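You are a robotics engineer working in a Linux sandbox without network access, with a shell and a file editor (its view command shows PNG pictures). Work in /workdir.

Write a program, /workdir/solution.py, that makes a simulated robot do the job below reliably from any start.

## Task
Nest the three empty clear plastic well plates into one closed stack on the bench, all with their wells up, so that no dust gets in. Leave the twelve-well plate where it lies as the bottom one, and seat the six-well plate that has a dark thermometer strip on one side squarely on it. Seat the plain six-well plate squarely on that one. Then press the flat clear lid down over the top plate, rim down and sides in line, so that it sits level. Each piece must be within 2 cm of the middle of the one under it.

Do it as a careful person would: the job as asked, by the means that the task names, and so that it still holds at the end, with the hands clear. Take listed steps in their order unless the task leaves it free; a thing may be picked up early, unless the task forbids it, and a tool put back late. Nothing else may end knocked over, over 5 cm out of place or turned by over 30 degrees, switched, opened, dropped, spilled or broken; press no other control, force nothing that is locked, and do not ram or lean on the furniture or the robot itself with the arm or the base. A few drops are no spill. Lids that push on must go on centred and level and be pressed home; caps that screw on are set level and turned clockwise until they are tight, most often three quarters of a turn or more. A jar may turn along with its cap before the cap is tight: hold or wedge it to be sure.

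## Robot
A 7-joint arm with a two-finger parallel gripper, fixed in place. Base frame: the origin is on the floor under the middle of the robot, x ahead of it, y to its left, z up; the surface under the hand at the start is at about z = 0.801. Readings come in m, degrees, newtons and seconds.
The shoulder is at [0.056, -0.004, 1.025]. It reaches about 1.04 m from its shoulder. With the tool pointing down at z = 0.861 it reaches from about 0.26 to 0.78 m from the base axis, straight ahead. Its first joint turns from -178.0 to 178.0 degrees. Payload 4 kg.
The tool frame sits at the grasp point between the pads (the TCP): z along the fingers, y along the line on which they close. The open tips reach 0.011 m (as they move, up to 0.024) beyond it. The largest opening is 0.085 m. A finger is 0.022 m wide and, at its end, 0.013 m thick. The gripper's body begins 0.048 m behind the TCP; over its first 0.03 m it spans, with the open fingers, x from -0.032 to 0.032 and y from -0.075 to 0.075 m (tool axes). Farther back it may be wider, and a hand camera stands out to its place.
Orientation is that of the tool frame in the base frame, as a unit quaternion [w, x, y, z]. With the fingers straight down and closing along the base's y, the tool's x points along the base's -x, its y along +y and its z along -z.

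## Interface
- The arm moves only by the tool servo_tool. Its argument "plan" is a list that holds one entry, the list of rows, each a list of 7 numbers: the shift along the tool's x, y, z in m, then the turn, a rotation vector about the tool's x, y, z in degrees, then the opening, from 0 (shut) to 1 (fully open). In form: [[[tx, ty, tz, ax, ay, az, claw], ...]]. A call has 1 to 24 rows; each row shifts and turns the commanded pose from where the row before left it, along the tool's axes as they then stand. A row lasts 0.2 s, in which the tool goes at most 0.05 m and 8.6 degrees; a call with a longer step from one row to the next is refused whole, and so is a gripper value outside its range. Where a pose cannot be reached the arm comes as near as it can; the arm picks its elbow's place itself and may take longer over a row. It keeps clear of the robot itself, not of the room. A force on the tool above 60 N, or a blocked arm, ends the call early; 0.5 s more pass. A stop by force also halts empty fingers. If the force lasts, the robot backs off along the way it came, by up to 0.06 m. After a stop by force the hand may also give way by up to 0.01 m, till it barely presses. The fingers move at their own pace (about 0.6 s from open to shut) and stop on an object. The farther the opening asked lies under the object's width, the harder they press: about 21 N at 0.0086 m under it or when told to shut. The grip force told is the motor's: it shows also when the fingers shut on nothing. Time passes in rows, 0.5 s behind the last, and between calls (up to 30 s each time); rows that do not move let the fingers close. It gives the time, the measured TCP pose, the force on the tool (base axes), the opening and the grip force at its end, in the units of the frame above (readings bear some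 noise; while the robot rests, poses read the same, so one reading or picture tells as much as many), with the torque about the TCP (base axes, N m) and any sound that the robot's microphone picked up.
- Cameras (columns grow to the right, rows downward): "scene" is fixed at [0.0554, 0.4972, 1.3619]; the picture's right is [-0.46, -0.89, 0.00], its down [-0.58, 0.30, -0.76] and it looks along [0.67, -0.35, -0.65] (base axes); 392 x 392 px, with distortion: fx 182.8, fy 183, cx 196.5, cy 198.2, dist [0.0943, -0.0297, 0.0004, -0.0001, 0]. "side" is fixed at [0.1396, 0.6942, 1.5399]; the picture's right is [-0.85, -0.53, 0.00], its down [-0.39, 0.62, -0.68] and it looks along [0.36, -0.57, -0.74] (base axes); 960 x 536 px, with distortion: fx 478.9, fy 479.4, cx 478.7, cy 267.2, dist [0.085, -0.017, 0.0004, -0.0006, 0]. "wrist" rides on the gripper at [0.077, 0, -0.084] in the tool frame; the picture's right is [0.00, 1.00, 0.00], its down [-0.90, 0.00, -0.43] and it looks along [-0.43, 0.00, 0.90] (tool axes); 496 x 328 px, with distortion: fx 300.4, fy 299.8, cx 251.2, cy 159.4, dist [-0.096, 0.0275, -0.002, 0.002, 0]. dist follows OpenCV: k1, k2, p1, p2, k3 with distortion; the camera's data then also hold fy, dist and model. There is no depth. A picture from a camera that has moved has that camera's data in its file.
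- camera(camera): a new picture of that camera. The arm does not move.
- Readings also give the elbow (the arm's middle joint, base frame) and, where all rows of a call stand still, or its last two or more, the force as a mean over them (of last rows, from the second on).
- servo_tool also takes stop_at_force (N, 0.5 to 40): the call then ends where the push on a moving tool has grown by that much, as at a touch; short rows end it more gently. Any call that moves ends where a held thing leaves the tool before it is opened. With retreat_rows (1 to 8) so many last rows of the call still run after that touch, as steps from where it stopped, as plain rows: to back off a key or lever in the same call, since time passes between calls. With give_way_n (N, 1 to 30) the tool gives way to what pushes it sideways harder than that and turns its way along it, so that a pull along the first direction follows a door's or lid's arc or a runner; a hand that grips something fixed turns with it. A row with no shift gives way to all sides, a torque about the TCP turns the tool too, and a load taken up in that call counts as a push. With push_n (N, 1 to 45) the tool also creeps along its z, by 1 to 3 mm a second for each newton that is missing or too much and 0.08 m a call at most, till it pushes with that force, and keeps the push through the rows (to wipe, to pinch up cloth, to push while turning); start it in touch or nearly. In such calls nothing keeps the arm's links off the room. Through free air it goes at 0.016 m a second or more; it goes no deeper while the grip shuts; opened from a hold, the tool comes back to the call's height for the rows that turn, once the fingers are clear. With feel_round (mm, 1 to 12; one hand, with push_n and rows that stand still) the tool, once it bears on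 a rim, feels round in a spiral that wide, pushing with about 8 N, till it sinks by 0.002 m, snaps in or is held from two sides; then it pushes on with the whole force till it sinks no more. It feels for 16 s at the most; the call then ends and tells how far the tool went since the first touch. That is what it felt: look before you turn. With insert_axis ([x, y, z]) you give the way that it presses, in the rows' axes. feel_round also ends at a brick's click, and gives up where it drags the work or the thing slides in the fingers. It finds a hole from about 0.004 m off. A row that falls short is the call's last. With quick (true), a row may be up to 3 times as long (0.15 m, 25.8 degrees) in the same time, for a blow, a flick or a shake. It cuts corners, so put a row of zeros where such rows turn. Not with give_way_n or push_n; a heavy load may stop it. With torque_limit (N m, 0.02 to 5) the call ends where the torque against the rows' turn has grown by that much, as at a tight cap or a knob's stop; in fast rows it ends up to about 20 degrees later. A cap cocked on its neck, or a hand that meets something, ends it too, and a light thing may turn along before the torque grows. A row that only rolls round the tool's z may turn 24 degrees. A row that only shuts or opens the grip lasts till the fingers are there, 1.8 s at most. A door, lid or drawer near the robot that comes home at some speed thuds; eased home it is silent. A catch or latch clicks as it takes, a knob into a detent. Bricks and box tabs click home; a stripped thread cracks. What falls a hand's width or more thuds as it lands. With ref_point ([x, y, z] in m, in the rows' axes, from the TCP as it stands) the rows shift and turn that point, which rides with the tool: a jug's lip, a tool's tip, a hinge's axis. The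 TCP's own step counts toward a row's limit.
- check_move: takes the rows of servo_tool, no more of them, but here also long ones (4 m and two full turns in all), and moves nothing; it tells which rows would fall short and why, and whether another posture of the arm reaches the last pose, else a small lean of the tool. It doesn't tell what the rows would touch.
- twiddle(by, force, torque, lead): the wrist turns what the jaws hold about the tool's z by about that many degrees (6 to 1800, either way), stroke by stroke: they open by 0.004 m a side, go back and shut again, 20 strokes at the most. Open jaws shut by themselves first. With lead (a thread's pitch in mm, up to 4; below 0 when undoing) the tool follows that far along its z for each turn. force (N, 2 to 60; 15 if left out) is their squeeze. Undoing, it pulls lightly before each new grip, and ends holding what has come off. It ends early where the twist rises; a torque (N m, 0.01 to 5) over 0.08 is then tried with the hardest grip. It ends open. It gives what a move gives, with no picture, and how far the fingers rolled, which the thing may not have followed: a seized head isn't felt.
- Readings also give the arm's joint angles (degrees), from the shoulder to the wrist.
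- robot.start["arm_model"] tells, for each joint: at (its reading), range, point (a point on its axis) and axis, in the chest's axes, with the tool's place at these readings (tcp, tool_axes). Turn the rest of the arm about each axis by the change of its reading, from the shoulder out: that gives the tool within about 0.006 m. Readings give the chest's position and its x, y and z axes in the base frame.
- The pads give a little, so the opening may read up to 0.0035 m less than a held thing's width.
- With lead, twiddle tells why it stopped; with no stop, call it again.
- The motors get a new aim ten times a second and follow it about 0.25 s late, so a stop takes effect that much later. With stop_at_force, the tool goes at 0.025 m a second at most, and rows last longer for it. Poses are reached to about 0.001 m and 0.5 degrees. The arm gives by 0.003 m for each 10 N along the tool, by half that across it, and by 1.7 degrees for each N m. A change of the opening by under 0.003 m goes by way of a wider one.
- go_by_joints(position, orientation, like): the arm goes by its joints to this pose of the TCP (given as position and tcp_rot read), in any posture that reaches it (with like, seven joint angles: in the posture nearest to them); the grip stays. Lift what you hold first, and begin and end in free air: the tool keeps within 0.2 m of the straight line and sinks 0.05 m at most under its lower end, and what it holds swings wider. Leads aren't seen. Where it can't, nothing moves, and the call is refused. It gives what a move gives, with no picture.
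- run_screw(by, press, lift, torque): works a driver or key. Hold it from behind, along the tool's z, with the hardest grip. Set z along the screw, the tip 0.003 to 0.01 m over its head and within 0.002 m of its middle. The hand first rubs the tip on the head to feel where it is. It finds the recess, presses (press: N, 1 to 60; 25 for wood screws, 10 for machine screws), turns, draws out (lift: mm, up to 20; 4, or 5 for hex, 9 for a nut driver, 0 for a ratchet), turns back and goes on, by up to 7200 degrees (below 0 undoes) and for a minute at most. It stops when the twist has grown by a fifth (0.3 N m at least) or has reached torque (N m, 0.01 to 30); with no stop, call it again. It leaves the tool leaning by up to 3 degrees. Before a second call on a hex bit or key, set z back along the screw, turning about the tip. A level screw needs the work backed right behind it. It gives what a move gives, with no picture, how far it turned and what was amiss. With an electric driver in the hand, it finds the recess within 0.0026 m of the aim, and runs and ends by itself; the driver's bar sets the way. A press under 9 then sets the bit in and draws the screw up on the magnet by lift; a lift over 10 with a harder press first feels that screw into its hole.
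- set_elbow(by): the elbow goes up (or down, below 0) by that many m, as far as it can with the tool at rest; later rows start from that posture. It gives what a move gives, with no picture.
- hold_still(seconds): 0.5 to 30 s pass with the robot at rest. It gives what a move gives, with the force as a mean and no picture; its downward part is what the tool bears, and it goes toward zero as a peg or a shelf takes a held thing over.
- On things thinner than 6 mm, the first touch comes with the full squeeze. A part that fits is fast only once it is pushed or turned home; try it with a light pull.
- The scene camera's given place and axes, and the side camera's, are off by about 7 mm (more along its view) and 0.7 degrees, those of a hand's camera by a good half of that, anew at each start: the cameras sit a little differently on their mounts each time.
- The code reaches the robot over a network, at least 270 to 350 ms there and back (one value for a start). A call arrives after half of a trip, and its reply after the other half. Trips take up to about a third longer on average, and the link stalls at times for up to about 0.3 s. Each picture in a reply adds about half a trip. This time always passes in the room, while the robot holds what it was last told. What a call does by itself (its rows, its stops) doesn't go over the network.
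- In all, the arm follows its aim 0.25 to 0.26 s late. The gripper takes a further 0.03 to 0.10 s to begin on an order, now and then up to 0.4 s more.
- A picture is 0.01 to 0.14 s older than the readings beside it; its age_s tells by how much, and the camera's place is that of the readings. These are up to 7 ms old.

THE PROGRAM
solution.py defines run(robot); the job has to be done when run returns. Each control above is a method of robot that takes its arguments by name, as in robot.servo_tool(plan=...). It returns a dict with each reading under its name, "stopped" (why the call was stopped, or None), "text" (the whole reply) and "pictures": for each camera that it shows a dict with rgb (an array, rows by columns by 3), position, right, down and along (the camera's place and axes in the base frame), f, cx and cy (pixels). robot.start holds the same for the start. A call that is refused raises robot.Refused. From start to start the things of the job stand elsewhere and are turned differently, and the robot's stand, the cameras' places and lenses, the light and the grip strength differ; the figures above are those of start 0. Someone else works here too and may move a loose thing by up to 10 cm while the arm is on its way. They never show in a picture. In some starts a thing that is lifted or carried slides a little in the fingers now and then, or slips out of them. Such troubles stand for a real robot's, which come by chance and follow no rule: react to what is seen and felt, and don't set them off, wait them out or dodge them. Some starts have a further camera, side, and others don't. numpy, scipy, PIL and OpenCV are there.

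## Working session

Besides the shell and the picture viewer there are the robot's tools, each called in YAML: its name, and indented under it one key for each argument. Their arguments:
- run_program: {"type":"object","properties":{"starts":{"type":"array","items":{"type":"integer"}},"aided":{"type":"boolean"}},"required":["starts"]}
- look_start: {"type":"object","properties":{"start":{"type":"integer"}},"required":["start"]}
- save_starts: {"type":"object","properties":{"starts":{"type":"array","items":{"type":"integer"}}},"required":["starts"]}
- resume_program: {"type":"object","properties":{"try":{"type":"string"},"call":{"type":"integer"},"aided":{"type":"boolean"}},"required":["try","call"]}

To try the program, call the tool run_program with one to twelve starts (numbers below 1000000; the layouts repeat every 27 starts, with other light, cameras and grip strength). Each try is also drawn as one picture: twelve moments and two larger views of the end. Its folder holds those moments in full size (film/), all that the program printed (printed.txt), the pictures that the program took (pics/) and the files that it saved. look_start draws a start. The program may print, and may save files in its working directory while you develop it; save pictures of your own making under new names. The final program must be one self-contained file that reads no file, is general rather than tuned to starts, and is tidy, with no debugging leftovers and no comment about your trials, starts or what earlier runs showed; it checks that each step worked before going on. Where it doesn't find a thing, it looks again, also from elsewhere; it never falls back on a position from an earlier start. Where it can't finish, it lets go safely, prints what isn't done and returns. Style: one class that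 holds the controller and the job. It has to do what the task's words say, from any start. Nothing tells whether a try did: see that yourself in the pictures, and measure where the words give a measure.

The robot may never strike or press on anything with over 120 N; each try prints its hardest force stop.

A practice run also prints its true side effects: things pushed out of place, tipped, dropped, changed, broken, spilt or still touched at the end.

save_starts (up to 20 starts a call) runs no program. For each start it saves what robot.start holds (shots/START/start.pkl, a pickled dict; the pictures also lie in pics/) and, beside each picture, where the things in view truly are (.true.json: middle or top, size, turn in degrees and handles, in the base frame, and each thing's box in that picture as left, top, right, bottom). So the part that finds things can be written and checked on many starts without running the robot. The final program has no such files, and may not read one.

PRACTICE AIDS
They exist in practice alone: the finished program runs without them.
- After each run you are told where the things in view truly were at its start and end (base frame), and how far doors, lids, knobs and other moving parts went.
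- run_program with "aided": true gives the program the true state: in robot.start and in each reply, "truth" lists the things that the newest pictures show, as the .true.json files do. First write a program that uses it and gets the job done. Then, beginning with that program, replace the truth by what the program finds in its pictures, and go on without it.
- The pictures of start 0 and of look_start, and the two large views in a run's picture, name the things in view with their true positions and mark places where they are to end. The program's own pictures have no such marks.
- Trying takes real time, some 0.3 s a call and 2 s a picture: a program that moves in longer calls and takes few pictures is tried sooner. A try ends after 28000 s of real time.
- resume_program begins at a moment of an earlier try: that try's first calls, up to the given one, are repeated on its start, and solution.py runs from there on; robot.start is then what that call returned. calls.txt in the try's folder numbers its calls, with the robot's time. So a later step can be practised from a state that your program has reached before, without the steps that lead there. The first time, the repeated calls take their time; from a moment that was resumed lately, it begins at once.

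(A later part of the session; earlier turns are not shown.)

```bash
cd /workdir; wc -l src/*; cat src/a_geometry.py src/b_vision.py
```

```text
   90 src/a_geometry.py
  342 src/b_vision.py
  138 src/c_motion.py
  167 src/d_find.py
  131 src/e_plates.py
  127 src/f_lid.py
   45 src/g_job.py
 1040 total
"""Nest three clear well plates into one stack and close it with their lid.

Lengths are in m and poses are 4 x 4 matrices in the base frame. A part's frame lies in the
middle of its foot, with x along its long sides. The clear parts are seen with the wrist camera
by the thin bright lines of their moulded edges.
"""
from collections import deque
from contextlib import suppress
from itertools import cycle, islice
from operator import itemgetter
from types import SimpleNamespace

import cv2
import numpy as np
from numpy.linalg import inv, norm
from scipy.fft import fft2, ifft2
from scipy.spatial.transform import Rotation

BENCH = 0.800
PLATE_HEIGHT = 0.0203
NEST_RISE = 0.018           # from the foot of a plate to the foot of the one seated on it
LID_HEIGHT = 0.009
LID_HALF_WIDTH = 0.043
JAW = 0.085
OPEN_TIPS, SHUT_TIPS = 0.0116, 0.0242      # how far the fingertips reach beyond the tool's frame
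REACH = 0.705               # from the shoulder, with the tool upright
NEAR = 0.55                 # from the shoulder; the hand may turn freely within it
GRID, CELL = 384, 0.002     # the search grid on the bench
DOWN = np.diag([-1.0, 1.0, -1.0, 1.0])      # the tool's axes in the frame of the part under it
TITLES = {'twelve': 'twelve-well plate', 'strip': 'six-well plate with the strip',
          'plain': 'plain six-well plate', 'lid': 'lid'}
PLANE = (0, 1, 5)                           # the freedoms of a part that lies flat


def twist(v):
    """The pose made of a shift v[:3] and a rotation vector v[3:] in radians."""
    pose = np.eye(4)
    pose[:3, :3] = cv2.Rodrigues(np.array(v[3:], float))[0]
    pose[:3, 3] = v[:3]
    return pose


def shift(x=0.0, y=0.0, z=0.0):
    return twist([x, y, z, 0, 0, 0])


def turn(x=0.0, y=0.0, z=0.0):
    return twist([0, 0, 0, *np.radians([x, y, z])])


def parts_of(pose):
    """A pose's shift and its rotation vector in degrees."""
    return np.r_[pose[:3, 3], Rotation.from_matrix(pose[:3, :3]).as_rotvec(degrees=True)]


def heading(pose):
    return np.degrees(np.arctan2(-pose[0, 1], pose[1, 1]))


def tilt(pose):
    return np.degrees(np.arccos(min(1.0, abs(pose[2, 2]))))


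def level(pose, z):
    """The pose laid flat at the height z."""
    return shift(pose[0, 3], pose[1, 3], z) @ turn(z=heading(pose))


def apart(a, b):
    return norm(a[:2, 3] - b[:2, 3])


def wrap(angle, period=360):
    return (angle + period / 2) % period - period / 2


def carry(pose, points):
    return points @ pose[:3, :3].T + pose[:3, 3]


def overlap(a, b, gap=-0.01):
    """Whether two parts would come nearer to each other than the gap, seen from above."""
    points = carry(inv(b) @ a, np.array([[x, y, 0] for x in span(0.064, 0.016) for y in span(0.042, 0.014)]))
    return bool((abs(points[:, :2]) < [0.064 + gap, 0.042 + gap]).all(1).any())


def span(reach, step):
    return np.arange(-reach, reach + step / 2, step)


# ---- the parts' edges: rows of point, tangent and outward normal (zero if seen from all sides) ----

def outline(half_x, half_y, z, sided):
    rows = []
    for axis, half, other in ((0, half_x, half_y), (1, half_y, half_x)):
        for along in np.linspace(0.004 - half, half - 0.004, int(half / 0.0015)):
            for sign in (-1, 1):
                point, tangent, normal = np.zeros((3, 3))
                point[[axis, 1 - axis, 2]] = along, sign * other, z
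                tangent[axis], normal[1 - axis] = 1, sign * sided
                rows.append(np.r_[point, tangent, normal])
    return np.array(rows)


def plate_edges(columns, rows, pitch, radius):
    edges = [outline(0.0633, 0.04215, 0.0006, True), outline(0.0633, 0.04215, 0.0122, True),
             outline(0.0613, 0.04015, 0.0197, False)]
    a = np.linspace(0, 2 * np.pi, int(2 * np.pi * radius / 0.003), endpoint=False)
    rim = np.c_[radius * np.cos(a), radius * np.sin(a), 0 * a + 0.0202, -np.sin(a), np.cos(a), np.zeros((len(a), 4))]
    for x in span((columns - 1) / 2, 1):
        edges += [rim + np.r_[x * pitch, y * pitch, np.zeros(7)] for y in span((rows - 1) / 2, 1)]
    return np.vstack(edges)


LID_SIDES = outline(0.0645, 0.0435, 0.004, True)
SIX_WELLS = plate_edges(3, 2, 0.03912, 0.018)
EDGES = {
    'twelve': plate_edges(4, 3, 0.02601, 0.01155),
    'strip': SIX_WELLS,
    'plain': SIX_WELLS,
    'lid': np.vstack([outline(0.0634, 0.0424, 0.0005, True), outline(0.0634, 0.0424, 0.0082, False),
                      outline(0.060, 0.039, 0.0094, False)]),
}


# ---- pictures ----

def sample(image, pixels):
    flat = pixels.reshape(-1, 2).astype(np.float32)
    padded = np.vstack([flat, np.zeros((-len(flat) % 256, 2), np.float32)]).reshape(-1, 256, 2)
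    values = cv2.remap(image, padded, None, cv2.INTER_LINEAR, borderMode=cv2.BORDER_CONSTANT)
    return values.reshape(-1, *image.shape[2:])[:len(flat)].reshape(*pixels.shape[:-1], *image.shape[2:])


def doubled(normals):
    """Directions as vectors of twice their angle, so that opposite ones agree."""
    x, y = normals[..., 0], normals[..., 1]
    return np.stack([x * x - y * y, 2 * x * y], -1)


def bright_lines(image):
    """The thin bright lines of a log-brightness image, as doubled normals of length up to 1."""
    soft, fine = (cv2.GaussianBlur(image, (0, 0), sigma) for sigma in (0.9, 0.6))
    xx, yy, xy = (cv2.Sobel(soft, cv2.CV_32F, *order, ksize=3) for order in ((2, 0), (0, 2), (1, 1)))
    angle = np.arctan2(-2 * xy, yy - xx) / 2
    normal = np.dstack([np.cos(angle), np.sin(angle)])
    pixels = np.dstack(np.indices(image.shape, np.float32)[::-1])
    beside = [cv2.remap(fine, pixels + side * normal, None, cv2.INTER_LINEAR, borderMode=cv2.BORDER_REPLICATE)
              for side in (-2, 2)]
    height = np.maximum(fine - np.maximum(*beside), 0)
    return doubled(normal) * (height ** 2 / (height ** 2 + 0.03 ** 2))[..., None]


def make_view(picture, mount_error):
    view = SimpleNamespace(focal=np.array([picture['f'], picture['fy']]), dist=picture['dist'],
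                           centre=np.array([picture['cx'], picture['cy']]))
    axes = Rotation.from_matrix(np.c_[picture['right'], picture['down'], picture['along']])
    view.pose = twist([*picture['position'], *axes.as_rotvec()]) @ twist(mount_error)
    grey = picture['rgb'].astype(np.float32).mean(2)
    log, box = np.log(grey + 20), np.ones((9, 9), np.uint8)
    fingers = cv2.morphologyEx(np.uint8(grey < 0.55 * np.percentile(grey, 75)), cv2.MORPH_OPEN, box)
    view.free = np.pad(np.float32(1 - cv2.dilate(fingers, box))[3:-3, 3:-3], 3)
    view.lines = bright_lines(log) * view.free[..., None]
    view.smooth = cv2.GaussianBlur(log, (0, 0), 0.6)
    view.paper = cv2.morphologyEx(cv2.medianBlur(view.smooth, 3), cv2.MORPH_CLOSE, box[:7, :7])     # without its print
    view.faint = 1 / (1 + ((view.paper - cv2.erode(view.smooth, box[:5, :5])) / 0.45) ** 4)         # away from print
    return view


def project(view, points, mount_error=(0,) * 6):
    local = carry(inv(view.pose @ twist(mount_error)), points)
    x, y = (np.clip(local[..., i] / np.maximum(local[..., 2], 1e-3), -1.3, 1.3) for i in (0, 1))
    k1, k2, p1, p2 = view.dist[:4]
    r2 = x * x + y * y
    radial = 1 + k1 * r2 + k2 * r2 * r2
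    bent = [x * radial + 2 * p1 * x * y + p2 * (r2 + 2 * x * x), y * radial + p1 * (r2 + 2 * y * y) + 2 * p2 * x * y]
    return np.stack(bent, -1) * view.focal + view.centre


# ---- fitting edges to pictures ----

def shown(view, edges, pose):
    """The edge points that face the camera, with their pixels and their normals in the picture."""
    ray = carry(inv(pose), view.pose[:3, 3]) - edges[:, :3]
    edges = edges[(edges[:, 6:] * ray).sum(1) >= 0.12 * norm(edges[:, 6:], axis=1) * norm(ray, axis=1)]
    pixels = project(view, carry(pose, edges[:, :3]))
    along = project(view, carry(pose, edges[:, :3] + 1e-3 * edges[:, 3:6])) - pixels
    along /= norm(along, axis=1, keepdims=True) + 1e-9
    return edges[:, :3], pixels, along[:, ::-1] * [-1, 1]


def score(view, edges, pose):
    """How well the picture's bright lines bear out the pose, from about 0 to 1."""
    _, pixels, normals = shown(view, edges, pose)
    seen = max(sample(view.free, pixels).sum(), 0.55 * len(pixels))
    return (sample(view.lines, pixels) * doubled(normals)).sum() / seen


def scan(view, edges, pose, changes, blur):
    """The best pose on a grid of small changes, given as values for some of a twist's six entries."""
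    grid = np.stack(np.meshgrid(*changes.values(), indexing='ij'), -1).reshape(-1, len(changes))
    every = max(1, len(edges) * len(grid) // 1500000) | 1
    points, pixels, normals = (a[::every] for a in shown(view, edges, pose))
    slopes = [(project(view, carry(pose @ twist(1e-4 * np.eye(6)[i]), points)) - pixels) / 1e-4 for i in changes]
    moved = np.float32(pixels) + np.tensordot(np.float32(grid), np.float32(slopes), 1)
    found = sample(cv2.GaussianBlur(view.lines, (0, 0), blur), moved).reshape(len(grid), -1)
    best = np.zeros(6)
    best[list(changes)] = grid[np.argmax(found @ np.float32(doubled(normals).ravel()))]
    return pose @ twist(best)


def match(view, edges, pose, reach):
    """For each edge point, the sub-pixel place of the bright line next to it, its normal and a weight."""
    points, pixels, normals = shown(view, edges, pose)
    offsets, rows = span(reach + 2, 0.25), np.arange(len(points))
    across = pixels[:, None] + offsets[:, None] * normals[:, None]
    along = (normals[:, ::-1] * [1, -1])[:, None]
    profile = sum(sample(view.smooth, across + side * along) for side in (-1.2, 0, 1.2)) / 3
    profile = cv2.GaussianBlur(profile, (7, 1), 1.4, sigmaY=0.01)
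    left, middle, right, offsets = profile[:, :-16], profile[:, 8:-8], profile[:, 16:], offsets[8:-8]
    peak, last = 2 * middle - left - right, len(offsets) - 2
    best = np.argmax(np.minimum(peak, 0.25) + 0.05 * peak - 0.03 * (offsets / reach) ** 2, 1)
    for _ in range(4):
        best = np.clip(best, 1, last)
        best += np.argmax([peak[rows, best + k] for k in (-1, 0, 1)], 0) - 1
    good = (best >= 1) & (best <= last)
    best = np.clip(best, 1, last)
    a, b, c = (peak[rows, best + k] for k in (-1, 0, 1))
    offset = offsets[best] + 0.125 * np.clip((a - c) / np.minimum(a - 2 * b + c, -1e-6), -1, 1)
    found = pixels + offset[:, None] * normals
    left, middle, right = left[rows, best], middle[rows, best], right[rows, best]
    height = middle - np.maximum(left, right)
    good &= (height > 0.012) & (sample(view.free, found) > 0.99)
    weights = np.clip(height / 0.05, 0, 1) / (1 + ((left - right) / 0.2) ** 2)
    return points[good], found[good], normals[good], weights[good]


def adjust(views, edges, poses, reach, sizes, apply):
    """One robust least-squares step. apply turns the unknowns, of these sizes, into a pose and a mount error."""
    matches = [match(view, edges, pose, reach) for view, pose in zip(views, poses)]

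    def misfit(unknowns):
        pose, mount_error = apply(unknowns)
        return np.concatenate([((project(view, carry(pose, points), mount_error) - found) * normals).sum(1)
                               for view, (points, found, normals, _) in zip(views, matches)])

    weights, step = np.concatenate([m[3] for m in matches]), np.zeros(len(sizes))
    misses = misfit(step)
    slopes = np.stack([(misfit(1e-5 * unit) - misses) / 1e-5 for unit in np.eye(len(sizes))], 1)
    for _ in range(6):
        trust = weights / (1 + ((misses + slopes @ step) / 0.5) ** 2)
        step = -np.linalg.solve(slopes.T @ (slopes * trust[:, None]) + np.diag(np.power(sizes, -2.0)),
                                slopes.T @ (trust * misses))
    return apply(step)


def refine(view, edges, pose, freedoms=range(6)):
    sizes = np.full(6, 1e-7)
    sizes[list(freedoms)] = np.repeat([0.01, 0.1], 3)[list(freedoms)]
    for reach in (2, 1.5, 1.25):
        pose, _ = adjust([view], edges, [pose], reach, sizes, lambda x: (pose @ twist(x), np.zeros(6)))
    return pose


def locate(view, edges, pose, reach=0.008, swing=0.08):
    """The pose of a part that lies near the given one, in the same plane."""
    pose = scan(view, edges, pose, {0: span(reach, 0.001), 1: span(reach, 0.001), 5: span(swing, 0.02)}, 0.8)
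    return refine(view, edges, pose, PLANE)


def locate_freely(view, edges, pose, reach=0.005, heights=span(0.006, 0.0015), lean=0.04):
    """The same for a part that may also lie higher, lower or tilted."""
    pose = scan(view, edges, pose, {0: span(reach, 0.001), 1: span(reach, 0.001), 2: heights,
                                    5: span(0.04, 0.02)}, 1.0)
    pose = scan(view, edges, pose, {0: span(0.001, 0.001), 1: span(0.001, 0.001), 2: span(0.0015, 0.0015),
                                    3: span(lean, 0.02), 4: span(lean, 0.02)}, 0.7)
    return refine(view, edges, pose)


def locate_askew(view, edges, pose):
    """The same for a part that may be well away from the given height and tilt."""
    moves = {0: span(0.008, 0.002), 1: span(0.008, 0.002), 2: span(0.012, 0.003), 5: span(0.06, 0.03)}
    trials = [scan(view, edges, pose @ turn(x, y), moves, 1.5) for x in span(8, 4) for y in span(24, 4)]
    trials = [refine(view, edges, trial) for trial in trials]
    return locate_freely(view, edges, max(trials, key=lambda trial: score(view, edges, trial)))


# ---- searching a whole picture ----

def ground(view, pixels, z):
    """Where the pixels' rays meet the level z, as complex numbers x + iy."""
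    rays = cv2.undistortPoints(((pixels - view.centre) / view.focal)[:, None], np.eye(3), np.array(view.dist))[:, 0]
    rays = np.c_[rays, np.ones(len(rays))] @ view.pose[:3, :3].T
    points = view.pose[:2, 3] + rays[:, :2] * (z - view.pose[2, 3]) / np.minimum(rays[:, 2:], -0.05)
    return points @ [1, 1j]


def spectrum(places, weights):
    """The Fourier transform of weights dropped at these places on the search grid."""
    grid = np.zeros((GRID, GRID), np.complex64)
    np.add.at(grid, (np.rint(places.imag / CELL).astype(int) % GRID, np.rint(places.real / CELL).astype(int) % GRID),
              weights)
    return fft2(grid)


def votes(view, field, order, z, middle):
    """A field of edge normals (order 1) or doubled ones (order 2) in a picture, laid on the level z."""
    rows, columns = np.nonzero(norm(field, axis=2) > 0.03)
    rows, columns = np.r_[rows, 0], np.r_[columns, 0]
    values, pixels = field[rows, columns] @ [1, 1j], np.c_[columns, rows]
    angle = np.angle(values) / order
    places = ground(view, pixels, z)
    along = ground(view, pixels + np.c_[-np.sin(angle), np.cos(angle)], z) - places
    weights = abs(values) * abs(along) / CELL * np.exp(1j * order * np.angle(1j * along))
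    weights[abs(places - middle) > CELL * GRID / 2 - 0.03] = 0
    return spectrum(places - middle, weights)


def tint_edges(view):
    """The sharp but faint steps in brightness on the white bench."""
    white = cv2.erode(np.uint8(view.paper > np.percentile(view.paper, 80) - 0.25), np.ones((9, 9), np.uint8))
    sharp = cv2.GaussianBlur(view.paper, (0, 0), 1.2) - cv2.GaussianBlur(view.paper, (0, 0), 5)
    slope = np.dstack(np.gradient(sharp)[::-1])
    size = norm(slope, axis=2)
    return slope * (white * view.free * size / (size ** 2 + 0.007 ** 2) / 2)[..., None]


def tint(view, pose):
    """How far the bench is a little darker inside the lid's outline than outside it, from 0 to 1."""
    inside, outside = (project(view, carry(pose, LID_SIDES[:, :3] + d * LID_SIDES[:, 6:])) for d in (-0.008, 0.008))
    step = sample(view.paper, outside) - sample(view.paper, inside)
    white = sample(view.paper, inside) > np.percentile(view.paper, 80) - 0.3
    return np.mean(np.clip(step / 0.06, 0, 1) * (step < 0.18) * white)


def likeness(view, name, pose):
    """The score of a pose, leaning on what tells this kind of part from the others."""
    edges = EDGES[name]
    if name == 'lid':
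        return score(view, edges, pose) + 0.3 * tint(view, pose)
    overall = score(view, edges, pose)
    return min(overall, 1.5 * score(view, edges[edges[:, 2] > 0.02], pose))


def spot(view, name, z, avoid=()):
    """Search a picture for one kind of part standing at the height z; gives (likeness, pose) pairs, best first."""
    edges = EDGES[name]
    top = edges[norm(edges[:, 6:], axis=1) == 0]
    middle = ground(view, view.centre[None] + [0, 40], z)[0]
    frequency = np.hypot(*np.meshgrid(*[np.fft.fftfreq(GRID)] * 2))
    narrow, wide, broad = (np.float32(np.exp(-2 * (np.pi * sigma * frequency) ** 2)) for sigma in (0.9, 1.5, 4))
    lines = votes(view, view.lines * view.faint[..., None], 2, z + top[:, 2].mean(), middle)
    cues = [(top, top[:, 3:5] @ [1j, -1], 2, lines * (narrow - broad))]
    if name == 'lid':
        cues.append((LID_SIDES, LID_SIDES[:, 6:8] @ [1, 1j], 1, votes(view, tint_edges(view), 1, z + 0.004, middle) * wide))
    best, best_yaw = np.zeros((2, GRID, GRID))
    for yaw in range(0, 180, 4):
        spin = np.exp(1j * np.radians(yaw))
        product = sum(seen * spectrum(points[:, :2] @ [1, 1j] * spin, (normals * spin) ** order / len(points)).conj()
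                      for points, normals, order, seen in cues)
        response = np.fft.fftshift(ifft2(product).real)
        best_yaw[response > best] = yaw
        best = np.maximum(best, response)
    steps = (np.arange(GRID) - GRID // 2) * CELL
    places, found = middle + steps + 1j * steps[:, None], []
    for pose in avoid:
        best[abs(places - complex(*pose[:2, 3])) < 0.065] = 0
    for _ in range(3):
        if best.max() < 0.05:
            break
        near = abs(places - places.flat[best.argmax()]) < 0.075
        rivals, trials = best * near, []
        while len(trials) < 3 and rivals.max() > 0.6 * best.max():
            place, yaw = places.flat[rivals.argmax()], best_yaw.flat[rivals.argmax()]
            rivals[abs(places - place) < 0.012] = 0
            pose = locate(view, edges, shift(place.real, place.imag, z) @ turn(z=yaw), 0.005, 0.06)
            trials.append((likeness(view, name, pose), pose))
        fit, pose = max(trials, key=itemgetter(0))
        if not any(overlap(pose, other) for other in [*avoid, *(item[1] for item in found if item[0] > fit)]):
            found.append((fit, pose))
        best[near] = 0
    return sorted(found, key=itemgetter(0), reverse=True)


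def spot_freely(view, name, planes):
    """The same for a part that stands on or near any of these planes."""
    found = []
    for plane in planes:
        seen = SimpleNamespace(**{**vars(view), 'pose': inv(plane) @ view.pose})
        poses = [locate_freely(view, EDGES[name], plane @ pose) for _, pose in spot(seen, name, 0.0)[:2]]
        found += [(likeness(view, name, pose), pose) for pose in poses]
    return sorted(found, key=itemgetter(0), reverse=True)


def resting_planes(near):
    """How a part may have come to rest about a place: on top of something, or leaning on it."""
    middle = shift(*near[:2, 3], BENCH)
    return ([middle @ shift(z=z) for z in (0.005, 0.021, 0.039)]
            + [middle @ shift(z=0.055 * np.sin(np.radians(slope))) @ turn(z=way) @ turn(y=slope)
               for slope, step in ((10, 60), (21, 36)) for way in range(0, 360, step)])


def strip_signs(view, pose):
    """For each long side of a plate: how much darker its middle is than its flanks, and how well it is seen."""
    signs, x = [], span(0.038, 0.001)
    for side in (-1, 1):
        foot, band, head = (project(view, carry(pose, np.c_[x, 0 * x + side * 0.043, 0 * x + z]))
                              for z in (0.001, 0.0045, 0.008))
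        along = (band[-1] - band[0]) / norm(band[-1] - band[0])
        height = abs((head - foot).mean(0) @ [along[1], -along[0]])
        shade = sample(view.smooth, band)
        flanks = min(np.median(shade[x < -0.026]), np.median(shade[x > 0.026]))
        middle, bench = np.percentile(shade[abs(x) < 0.019], 65), np.percentile(view.smooth, 80)
        in_sight = flanks > bench - 0.8 and middle < bench + 0.15       # neither behind a finger nor in glare
        signs.append((np.clip(flanks - middle, 0, 0.4), in_sight * np.clip(height - 1.8, 0, 2)))
    return np.array(signs)


def calibrate(views, edges, pose):
    """The error of the camera's given place on the hand, from several views of one plate on the bench."""
    poses = [locate_freely(view, edges, locate(view, edges, pose, 0.012), heights=span(0.009, 0.0015), lean=0.02)
             for view in views]
    mount_error = np.zeros(6)
    for reach in (1.5, 1.5, 1.25):
        pose, change = adjust(views, edges, poses, reach, np.repeat([0.004, 0.008, 0.1, 0.0005, 0.005, 1], [3, 3, 2, 1, 2, 1]),
                              lambda x: (pose @ twist(x[6:]), x[:6]))
        for view in views:
            view.pose = view.pose @ twist(change)
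        poses, mount_error = [pose] * len(views), mount_error + change
    return mount_error, pose
```

```bash
cd /workdir; cat src/c_motion.py src/d_find.py
```

```text
class Stacker:
    """The arm's controller and the job."""

    def __init__(self, robot):
        self.robot = robot
        self.now = robot.start
        self.aim = self.tool()
        self.opening = JAW
        self.shoulder = (np.array(self.now['chest position']) + self.now['arm_model']['point'][1])[:2]
        self.mount = inv(self.aim) @ make_view(robot.start['pictures']['wrist'], np.zeros(6)).pose
        self.mount_error = np.zeros(6)
        self.views = deque(maxlen=12)
        self.stations = cycle(self.survey_spots())
        self.hints = []             # (likeness, name, pose) from wide views, not yet looked at closely
        self.place = {}             # the last known pose of each part
        self.stack = ['twelve']
        self.held, self.grasp = None, None      # the part in the hand, and its pose in the tool's frame
        self.upset = None           # a part that may not lie flat after a mishap
        self.corners = cycle((0, 180))          # the corner of the stack at which a plate is hooked in

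    # ---- moving ----

    def tool(self):
        """The measured pose of the tool."""
        w, x, y, z = self.now['tcp_rot']
        return twist([*self.now['position'], *Rotation.from_quat([x, y, z, w]).as_rotvec()])

    def force(self):
        return np.array(self.now.get('mean force', self.now['wrist_force']))

    def follow(self, poses, rest=0, **options):
        """Take the tool through the poses, one row each. Tells whether it met a force stop."""
        poses = list(poses)
        poses += [poses[-1] if poses else self.aim] * rest
        for first in range(0, len(poses), 24):
            rows = []
            for pose in poses[first:first + 24]:
                rows.append([*parts_of(inv(self.aim) @ pose).tolist(), self.opening / JAW])
                self.aim = pose
            self.now = self.robot.servo_tool(plan=[rows], **options)
            stop = self.now['stopped']
            miss = parts_of(inv(self.aim) @ self.tool())
            short = (norm(miss[:3]) > 0.015 or norm(miss[3:]) > 3) and norm(self.force()) < 4
            if stop or short or 'push_n' in options:
                self.aim = self.tool()
            if stop and ('left the tool' in stop or 'stop_at_force' not in options):
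                raise RuntimeError(f'the move was stopped: {stop}')
            if stop:
                return True
            if short and 'push_n' not in options:
                print('SHORT', miss, self.now['joint angles'])  #D
                raise RuntimeError('the arm fell short of a pose')
        return False

    def move(self, goal, step=0.04, swing=8.0, rest=0, **options):
        """Go straight to the goal, by at most step and swing (degrees) in a row."""
        way = parts_of(inv(self.aim) @ goal)
        count = int(max(norm(way[:3]) / step, norm(way[3:]) / swing)) + 1
        way[3:] = np.radians(way[3:])
        return self.follow([self.aim @ twist(way * i / count) for i in range(1, count + 1)], rest, **options)

    def rise(self, by, **options):
        return self.move(shift(z=by) @ self.aim, **options)

    def set_jaws(self, opening):
        self.opening = opening
        self.follow([], rest=2)

    def settle(self, goal, tolerance=0.0004):
        """Nudge the tool until it is measured at the goal."""
        for _ in range(6):
            miss = parts_of(inv(self.tool()) @ goal)
            if norm(miss[:2]) < tolerance and abs(miss[2]) < 0.001 and norm(miss[3:]) < 0.3:
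                return
            self.move(self.aim @ twist([*0.6 * miss[:3], *np.radians(0.5 * miss[3:])]), rest=2)

    def press(self, newtons, poses=(), rest=5):
        """Push straight down with this force while going through the poses."""
        self.follow(poses, rest, push_n=newtons, insert_axis=(-self.aim[2, :3]).tolist())
        self.aim = shift(z=-0.0003 * self.force()[2]) @ self.aim

    def polar(self, pose):
        """A tool pose as radius and bearing from the shoulder, height, wrist roll and lean."""
        x, y = pose[:2, 3] - self.shoulder
        bearing, yaw = np.degrees(np.arctan2(y, x)), heading(pose)
        lean = parts_of(DOWN @ turn(z=-yaw) @ pose)[3:]
        return np.array([np.hypot(x, y), bearing, pose[2, 3], wrap(yaw - bearing + 180), *lean])

    def from_polar(self, radius, bearing, z, roll, *lean):
        above = shift(*self.shoulder) @ turn(z=bearing) @ shift(radius, 0, z)
        return above @ turn(z=roll - 180) @ DOWN @ turn(*lean)

    def roll(self):
        """The wrist's roll, counted on as its joint does; at 0 the camera stands out away from the robot."""
        joint = self.now['joint angles'][6]
        return joint + wrap(self.polar(self.aim)[3] - joint)

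    def travel(self, goal, height=0.91):
        """Go to the goal in a line above the things on the bench; the camera swings outwards only near the robot."""
        start, end = self.polar(self.aim), self.polar(goal)
        start[3] = self.roll()
        if abs(end[3]) > 172 and end[3] * start[3] < 0:
            end[3] -= np.sign(end[3]) * 360
        stops = np.array([start, end])
        if apart(self.aim, goal) > 0.03 or abs(end[3] - start[3]) > 10:
            way = np.linspace(start, end, 5)
            line = np.linspace(*(complex(*(pose[:2, 3] - self.shoulder)) for pose in (self.aim, goal)), 5)
            way[:, 0], way[:, 1] = np.clip(abs(line), 0.27, max(REACH - 0.015, end[0] * (tilt(goal) > 3))), np.angle(line, True)
            way[:, 2] = np.linspace(max(start[2], height), max(end[2], height), 5)
            if abs(end[3] - start[3]) > 10 and abs(np.linspace(start[3], end[3])).min() < 85:
                if way[:, 0].min() > NEAR:
                    way[2, 0] = NEAR
                inner = np.flatnonzero(way[:, 0] <= NEAR)
                way = np.insert(way, inner[0], way[inner[0]], axis=0)
                way[:, 3] = np.interp(range(6), [inner[0], inner[-1] + 1], [start[3], end[3]])
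            stops = np.vstack([start, way, end])
        radius, bearing = stops[:, 0], np.radians(stops[:, 1])
        stops[:, :4] = np.c_[radius * np.cos(bearing), radius * np.sin(bearing), stops[:, 2], stops[:, 1] + stops[:, 3] - 180]
        poses = []
        for a, b in zip(stops, stops[1:]):
            count = int(np.ceil(max(norm((b - a)[:3]) / 0.045, (abs(b - a)[3] + norm((b - a)[4:])) / 8.2) - 1e-3))
            poses += [shift(*self.shoulder) @ shift(*v[:3]) @ turn(z=v[3]) @ DOWN @ turn(*v[4:])
                      for v in np.linspace(a, b, count + 1)[1:]]
        self.follow(poses, rest=2)
        if abs(self.now['joint angles'][2]) > 40:
            self.now = self.robot.set_elbow(by=0.4)
        if self.now['joint angles'][5] < 15: print('   WRIST', self.now['time'], self.now['joint angles'])  #D

    def radius(self, pose):
        return norm(pose[:2, 3] - self.shoulder)

    def facing(self, part):
        """The part's pose or its half turn, whichever suits the wrist and keeps the camera clear of far things."""
        roll = self.polar(part @ DOWN)[3]
        rolls = np.array([roll, wrap(roll + 180)])
        unfit = abs(rolls) < 85 if self.radius(part) > NEAR else abs(rolls) > 160
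        return part @ turn(z=180 * np.argmin(abs(rolls - self.roll()) + 1000 * unfit))

    # ---- finding ----

    def view(self):
        self.views.append(make_view(self.robot.camera(camera='wrist')['pictures']['wrist'], self.mount_error))
        return self.views[-1]

    def survey_spots(self):
        """Three different rounds over all of the bench that the arm can reach, as radius, bearing and height."""
        for offset, farther, lower in ((0, 0, 0), (0.5, 0.05, 0.03), (-0.25, -0.05, 0.02)):
            for bearing in np.arange(55, -60, -27) + 27 * offset:
                yield 0.39 + farther, bearing, 1.03 - lower
            for bearing in np.arange(-64, 70, 18) + 18 * offset:
                yield 0.64 + farther, bearing, 0.965 - lower

    def wide_view(self, radius, bearing, z):
        """Look at a spot on the bench from above and from the robot's side."""
        near = np.clip(radius - 0.02, 0.33, 0.59)
        lean = 20 - np.degrees(np.arctan2(radius - near + 0.075, z + 0.08 - BENCH))
        self.travel(self.from_polar(near, bearing, z, np.copysign(168, self.roll()), 0, lean, 0))
        return self.view()

    def height_of(self, name):
        return BENCH + NEST_RISE * (self.stack.index(name) if name in self.stack else 0)

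    def others(self, name):
        """The places that other parts take up; for a stacked plate, those of the parts away from the stack."""
        poses = [pose for other, pose in self.place.items() if other not in (name, self.held)]
        return [pose for pose in poses if name not in self.stack or not overlap(pose, self.place.get(name, np.eye(4)))]

    def sightings(self, view, name, near):
        """Where a view shows such a part, as (likeness, pose) pairs, best first."""
        z = self.height_of(name)
        if not self.mount_error.any():
            found = spot_freely(view, name, [shift(z=z + error) for error in span(0.007, 0.007)])
            return [(fit, level(pose, z)) for fit, pose in found]
        found = spot(view, name, z, self.others(name))
        for planes in ([near], resting_planes(near)):
            if name == self.upset and not (found and found[0][0] > 0.5):
                found += [item for item in spot_freely(view, name, planes) if self.may_rest(name, item[1])]
                found.sort(key=itemgetter(0), reverse=True)
        return found

    def may_rest(self, name, pose):
        """Whether a loose part can lie so, rather than it being a sight of one of the others."""
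        top = self.height_of(self.stack[-1]) + 0.012 if name != 'lid' else np.inf
        inside = tilt(pose) < 5 and pose[2, 3] < top and any(overlap(pose, other) for other in self.others(name))
        return pose[2, 3] > BENCH - 0.003 and not inside

    def take_hints(self, view, wanted):
        """Note what a wide view shows of the wanted part and of those not yet seen."""
        names = [name for name in TITLES if name == wanted or name not in self.place]
        if 'strip' in names and 'plain' in names:
            names.remove('plain')
        for name in names:
            for fit, pose in spot(view, name, self.height_of(name), self.others(name)):
                if fit > 0.2 and self.radius(pose) < 0.88:
                    self.hints.append((fit, name, pose))
        plates = [pose for fit, name, pose in self.hints if name != 'lid' and fit > 0.35]
        self.hints = [hint for hint in self.hints if hint[1] != 'lid' or all(apart(hint[2], p) > 0.04 for p in plates)]

    def best_hints(self, name, least):
        while True:
            hints = [hint for hint in self.hints if EDGES[hint[1]] is EDGES[name] and hint[0] > least
                     and abs(hint[2][2, 3] - self.height_of(name)) < 0.005]
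            if not hints:
                return
            pose = max(hints, key=itemgetter(0))[2]
            self.hints = [hint for hint in self.hints if EDGES[hint[1]] is not EDGES[name] or apart(hint[2], pose) > 0.03]
            yield pose

    def guesses(self, name):
        """Where a part may be: where it was last seen, near there, or anywhere on the bench."""
        if name in self.place:
            yield self.place[name]
            view = self.wide_view(*self.polar(self.place[name] @ DOWN)[:2], 1.0)
            yield from (pose for fit, pose in self.sightings(view, name, self.place[name])[:2] if fit > 0.25)
        for count, station in enumerate(islice(self.stations, 39)):
            yield from self.best_hints(name, 0.3 if count < 13 else 0.2)
            self.take_hints(self.wide_view(*station), name)

    def look_over(self, pose, aside=(0, 0)):
        """A close view of a part; one that is out of reach is seen from the robot's side."""
        goal = level(pose, pose[2, 3]) @ shift(*aside, 0.085) @ DOWN
        radius, bearing, z, roll = self.polar(goal)[:4]
        if radius > REACH + 0.02:
            roll = np.copysign(165, self.roll())
        self.travel(self.from_polar(min(radius, REACH - 0.01), bearing, z, roll, 0, 0, 0))
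        return self.view()

    def inspect(self, name, guess):
        """The pose of such a part at or near the guess, measured from right over it, or None."""
        misses = 0
        for _ in range(5):
            guess = self.facing(guess)
            found = self.sightings(self.look_over(guess, (-0.03 * misses, 0)), name, guess)
            print('   inspect', name, *['%.2f %s t%.0f' % (f, xy(p), tilt(p)) for f, p in found[:1]])  #D
            if not found or found[0][0] < 0.38:
                if misses or not found or found[0][0] < 0.22:
                    return None
                misses += 1
                continue
            rivals = [pose for fit, pose in found if fit > 0.8 * found[0][0] and not overlap(pose, found[0][1])]
            pose = min([found[0][1], *rivals], key=lambda pose: apart(pose, guess))
            pose = pose @ turn(z=180 * (pose[:2, 0] @ guess[:2, 0] < 0))
            if apart(pose, guess) < 0.02 and abs(wrap(heading(pose) - heading(guess))) < 10:
                return pose
            guess = pose
        return None

    def has_strip(self, pose):
        """Whether a six-well plate bears the dark strip; looks at its long sides until both have been seen well."""
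        for aside in (0.075, -0.075, 0.12, -0.12, None):
            signs = np.zeros((1, 2, 2))
            for view in self.views:
                seen = locate(view, SIX_WELLS, pose, 0.003, 0.02)
                if likeness(view, 'strip', seen) > 0.28:
                    signs = np.vstack([signs, [strip_signs(view, seen)]])
            weights = signs[..., 1].sum(0)
            darker = (signs[..., 0] * signs[..., 1]).sum(0) / np.maximum(weights, 1e-6)
            print('   strip', darker, weights)  #D
            if aside is None or ((darker > 0.2) & (weights > 2)).any() or ((darker < 0.05) & (weights > 2)).all():
                return darker.max() > 0.1
            goal = self.polar(pose @ shift(0, aside, 0.09) @ DOWN)
            goal[0] = min(goal[0], max(self.radius(pose) - 0.01, NEAR), REACH - 0.015)
            if abs(aside) > 0.1:
                self.wide_view(*goal[:2], 0.97)
            else:
                self.travel(self.from_polar(*goal))
                self.view()

    def find(self, name):
        for guess in self.guesses(name):
            pose = self.inspect(name, guess)
            if pose is None:
                continue
            self.hints = [hint for hint in self.hints if not overlap(hint[2], pose)]
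            unsure = name == 'strip' and name not in self.stack and (
                name not in self.place or apart(pose, self.place[name]) > 0.02) and pose[2, 3] < BENCH + 0.002
            if unsure:
                last_view, over = self.views[-1], self.aim
                if not self.has_strip(pose):
                    self.place['plain'] = pose
                    continue
                if self.views[-1] is not last_view:
                    self.travel(over)
                    self.view()
            self.place[name] = pose
            if name in self.stack:
                self.place.update({member: level(pose, self.height_of(member)) for member in self.stack})
            return pose
        raise LookupError(f'the {TITLES[name]} was not found')

    def calibrate(self, name):
        """Learn how the camera sits on the hand from four views of a plate."""
        pose, views = self.find(name), []
        radius, bearing = self.polar(pose @ DOWN)[:2]
        side = 1 if self.roll() > 0 else -1
        for roll, x, y, z in ((-15, 0, 0, 0.89), (45, 0.02, -0.04, 0.91), (105, 0, 0.04, 0.93), (165, 0, 0, 0.89)):
            self.travel(self.from_polar(radius, bearing, z, side * roll, 0, 0, 0) @ shift(x, y), height=0.89)
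            views.append(self.view())
        error, pose = calibrate(views, EDGES[name], pose)
        print('   cal', error[:3] * 1e3, np.degrees(error[3:]), np.array([score(view, EDGES[name], pose) for view in views]))  #D
        if min(score(view, EDGES[name], pose) for view in views) < 0.35:
            raise RuntimeError(f'the views of the {TITLES[name]} do not agree')
        self.mount_error, self.place[name] = error, pose
        self.views.clear()
```

```bash
cd /workdir; cat src/e_plates.py src/g_job.py
```

```text
    # ---- handling ----

    def measure_grasp(self, view):
        """Bring the held part's pose in the hand up to date."""
        tool, edges = view.pose @ inv(self.mount @ twist(self.mount_error)), EDGES[self.held]
        pose = locate_freely(view, edges, tool @ self.grasp)
        if score(view, edges, pose) < 0.5:
            pose = max(pose, locate_askew(view, edges, tool @ self.grasp), key=lambda pose: score(view, edges, pose))
        print('   grasp %.2f' % score(view, edges, pose), parts_of(DOWN @ inv(tool) @ pose) * [1e3, 1e3, 1e3, 1, 1, 1])  #D
        if score(view, edges, pose) < 0.36:
            raise RuntimeError(f'the {TITLES[self.held]} is not where it should be in the hand')
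        self.grasp = inv(tool) @ pose
        if tilt(self.grasp) > 10:
            raise RuntimeError(f'the {TITLES[self.held]} has tipped in the hand')

    def slide(self, name, pose, way, distance):
        """Slide a part over the bench, with the shut fingertips on its top."""
        top = pose @ shift(z=LID_HEIGHT if name == 'lid' else PLATE_HEIGHT)
        radius, bearing, z = self.polar(top @ DOWN)[:3]
        lean = np.degrees(np.arcsin(max(radius - REACH + 0.02, 0) / 0.3))
        self.opening = 0.0
        self.travel(self.from_polar(radius, bearing, z + 0.02, np.copysign(168, self.roll()), 0, -lean, 0)
                    @ shift(z=-SHUT_TIPS), height=0.88)
        if not self.rise(-0.025, step=0.003, stop_at_force=2):
            raise RuntimeError(f'the fingers did not meet the {TITLES[name]}')
        self.press(4)
        steps = [shift(*way * length / norm(way)) for length in np.arange(0, distance, 0.005)]
        self.press(4, [step @ self.aim for step in steps], rest=0)
        self.log('slid')  #D
        self.place[name] = level(steps[-1] @ pose, BENCH)
        self.rise(0.03, step=0.01)
        self.opening = JAW

    def find_in_reach(self, name):
        """Find a part; draw it closer if it lies too far off, and draw a leaning lid down flat."""
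        for _ in range(4):
            pose = self.find(name)
            beyond = self.radius(pose) - REACH
            if beyond > 0:
                goal = self.place['twelve'][:2, 3] if name == 'lid' else self.shoulder
                self.slide(name, pose, goal - pose[:2, 3], min(1.3 * beyond + 0.045, 0.115))
            elif name == 'lid' and tilt(pose) > 4:
                self.slide(name, pose, pose[:2, 2], 0.06)
            else:
                return pose
        raise RuntimeError(f'the {TITLES[name]} does not lie where it can be picked up')

    def take_plate(self, name, pose):
        """Pinch the wall between the plate's two middle wells."""
        self.opening = 0.026
        self.move(pose @ shift(z=0.054) @ DOWN, rest=2)
        self.settle(pose @ shift(z=0.052) @ DOWN, 0.001)
        if self.move(self.aim @ shift(z=0.021), step=0.005, stop_at_force=4):
            raise RuntimeError('the fingers did not go into the wells')
        self.set_jaws(0.0155)
        self.set_jaws(0.0)
        if not self.pinching():
            raise RuntimeError('the fingers missed the plate')
        self.held, self.grasp = name, inv(self.tool()) @ pose
        print('   pinch %.2f' % (self.grasp[2, 3] * 1e3))  #D
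        self.measure_grasp(self.view())

    def bring_out(self, name):
        """Draw the held plate towards the robot, out from under anything that overhangs it, and lift it."""
        radius, bearing, z, *turns = self.polar(self.aim)
        goal = self.from_polar(radius - np.clip(radius - 0.6, 0, 0.035), bearing, z + 0.0015, *turns)
        if not any(overlap(goal @ self.grasp, other, 0.008) for other in self.others(name)):
            self.move(goal, step=0.005, stop_at_force=2.5)
            self.place[name] = shift(z=-0.0015) @ self.aim @ self.grasp
        self.rise(0.008, step=0.004)
        if radius > self.radius(self.place['twelve']) + 0.1:
            self.travel(self.from_polar(radius - 0.11, bearing, 0.91, turns[0], 0, 0, 0))

    def pinching(self):
        return 0.009 < self.now['gripper_width'] < 0.017

    def seat_plate(self):
        """Hook one corner of the held plate's skirt over the stack, draw it snug and lay the plate flat."""
        def tipped(slant, aside, z=0.0):
            corner = shift(0.062, 0.041, PLATE_HEIGHT - NEST_RISE)
            plate = base @ shift(aside, aside, NEST_RISE + z) @ corner @ turn(-2.5 * slant, 1.7 * slant) @ inv(corner)
            return plate @ inv(self.grasp @ swap)

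        for _ in range(6):
            swap = turn(z=next(self.corners))
            base = self.find(self.stack[-1]) @ swap
            self.measure_grasp(self.views[-1])
            self.move(tipped(1, 0.003, 0.008), step=0.02, rest=2)
            self.settle(tipped(1, 0.003, 0.006), 0.001)
            offset = self.aim @ inv(tipped(1, 0.003, 0.006))
            if not self.move(offset @ tipped(1, 0.003), step=0.003, rest=1, stop_at_force=4):
                self.follow([offset @ tipped(1, aside) for aside in np.linspace(0.003, -0.001, 5)]
                            + [offset @ tipped(1 - t, -0.001 - 0.001 * t) for t in np.linspace(0, 1, 6)])
                for drag, limit in ((0.001, 0.0008), (0.002, 0.0013)):
                    self.press(5, [base @ shift(-d, -d) @ inv(base) @ self.aim for d in np.linspace(0, drag, 6)], rest=3)
                    self.log('press', tipped(0, 0))  #D
                    if -0.002 < self.tool()[2, 3] - tipped(0, 0)[2, 3] < limit:
                        back = (tipped(0, 0) - self.tool())[:2, 3]
                        self.move(shift(*back) @ self.aim, step=0.001)
                        self.place[self.held] = base @ swap @ shift(z=NEST_RISE)
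                        return
            self.move(tipped(0, 0, 0.015), step=0.005)
        raise RuntimeError(f'the {TITLES[self.held]} did not drop into its seat')

    def release_plate(self):
        self.move(self.tool())
        self.held = None
        self.set_jaws(0.026)
        self.move(self.aim @ shift(z=-0.025), step=0.008)
        self.opening = JAW

    def check_seat(self, name):
        """See that a plate lies level and square in its seat on the stack."""
        self.set_jaws(JAW)
        view, under = self.look_over(self.place[name]), self.stack[-1]
        base = locate(view, EDGES[under], self.place[under], 0.006, 0.04)
        pose = locate_freely(view, EDGES[name], base @ shift(z=NEST_RISE))
        miss = parts_of(inv(base @ shift(z=NEST_RISE)) @ pose)
        print('   misfit %.2f %.2f' % (score(view, EDGES[under], base), score(view, EDGES[name], pose)), miss * [1e3, 1e3, 1e3, 1, 1, 1])  #D
        self.place[under], self.place[name] = base, pose
        if score(view, EDGES[name], pose) < 0.36 or norm(miss[:2]) > 0.0015 or miss[2] > 0.0014 or norm(miss[3:]) > 0.7:
            raise RuntimeError(f'the {TITLES[name]} is not seated')
        self.place[name] = level(pose, base[2, 3] + NEST_RISE)

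    def add_plate(self, name):
        self.take_plate(name, self.find_in_reach(name))
        self.bring_out(name)
        self.seat_plate()
        self.release_plate()
        self.check_seat(name)

    # ---- the job ----

    def let_go(self):
        """Come to rest clear of everything, after setting down what the hand still holds."""
        self.aim, name = self.tool(), self.held
        if name and name != 'lid' and self.pinching():
            with suppress(RuntimeError, self.robot.Refused):
                self.travel(self.facing(self.place[name]) @ shift(z=0.02) @ inv(self.grasp))
                self.rise(-0.04, step=0.003, stop_at_force=3)
        if name:
            self.place[name] = level(self.tool() @ self.grasp, BENCH)
        if self.opening < JAW and self.now['gripper_width'] > 0.005:
            self.release_plate()
        if not self.clasping():
            self.held = None
        self.rise(max(0.005, 0.9 - self.aim[2, 3]), step=0.015)
        self.opening = JAW

    def attempt(self, step, name):
        for _ in range(8):
            try:
                return step(name)
            except (RuntimeError, self.robot.Refused) as trouble:
                print(f'Trying again: {trouble}.')
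                print('   at', self.now['time'], xy(self.tool()), self.now['gripper_width']); self.view(); self.told('strip', 'plain', 'lid')  #D
                self.upset = name if name not in self.stack else None
                with suppress(RuntimeError, self.robot.Refused):
                    self.let_go()
        raise LookupError('too many tries failed')

    def work(self):
        try:
            self.attempt(self.calibrate, 'twelve')
            for name in ('strip', 'plain', 'lid'):
                self.attempt(self.add_lid if name == 'lid' else self.add_plate, name)
                self.stack.append(name)
                self.upset = None
                print('== stacked', name, self.now['time'])  #D
            print('The stack is closed.')
        except (LookupError, RuntimeError, self.robot.Refused) as trouble:
            missing = ', '.join(TITLES[name] for name in TITLES if name not in self.stack)
            print(f'Not finished, since {trouble}. Not on the stack: {missing}.')
        with suppress(RuntimeError, self.robot.Refused):
            self.let_go()
            self.travel(self.from_polar(0.45, self.polar(self.aim)[1], 1.0, self.roll(), 0, 0, 0))
```

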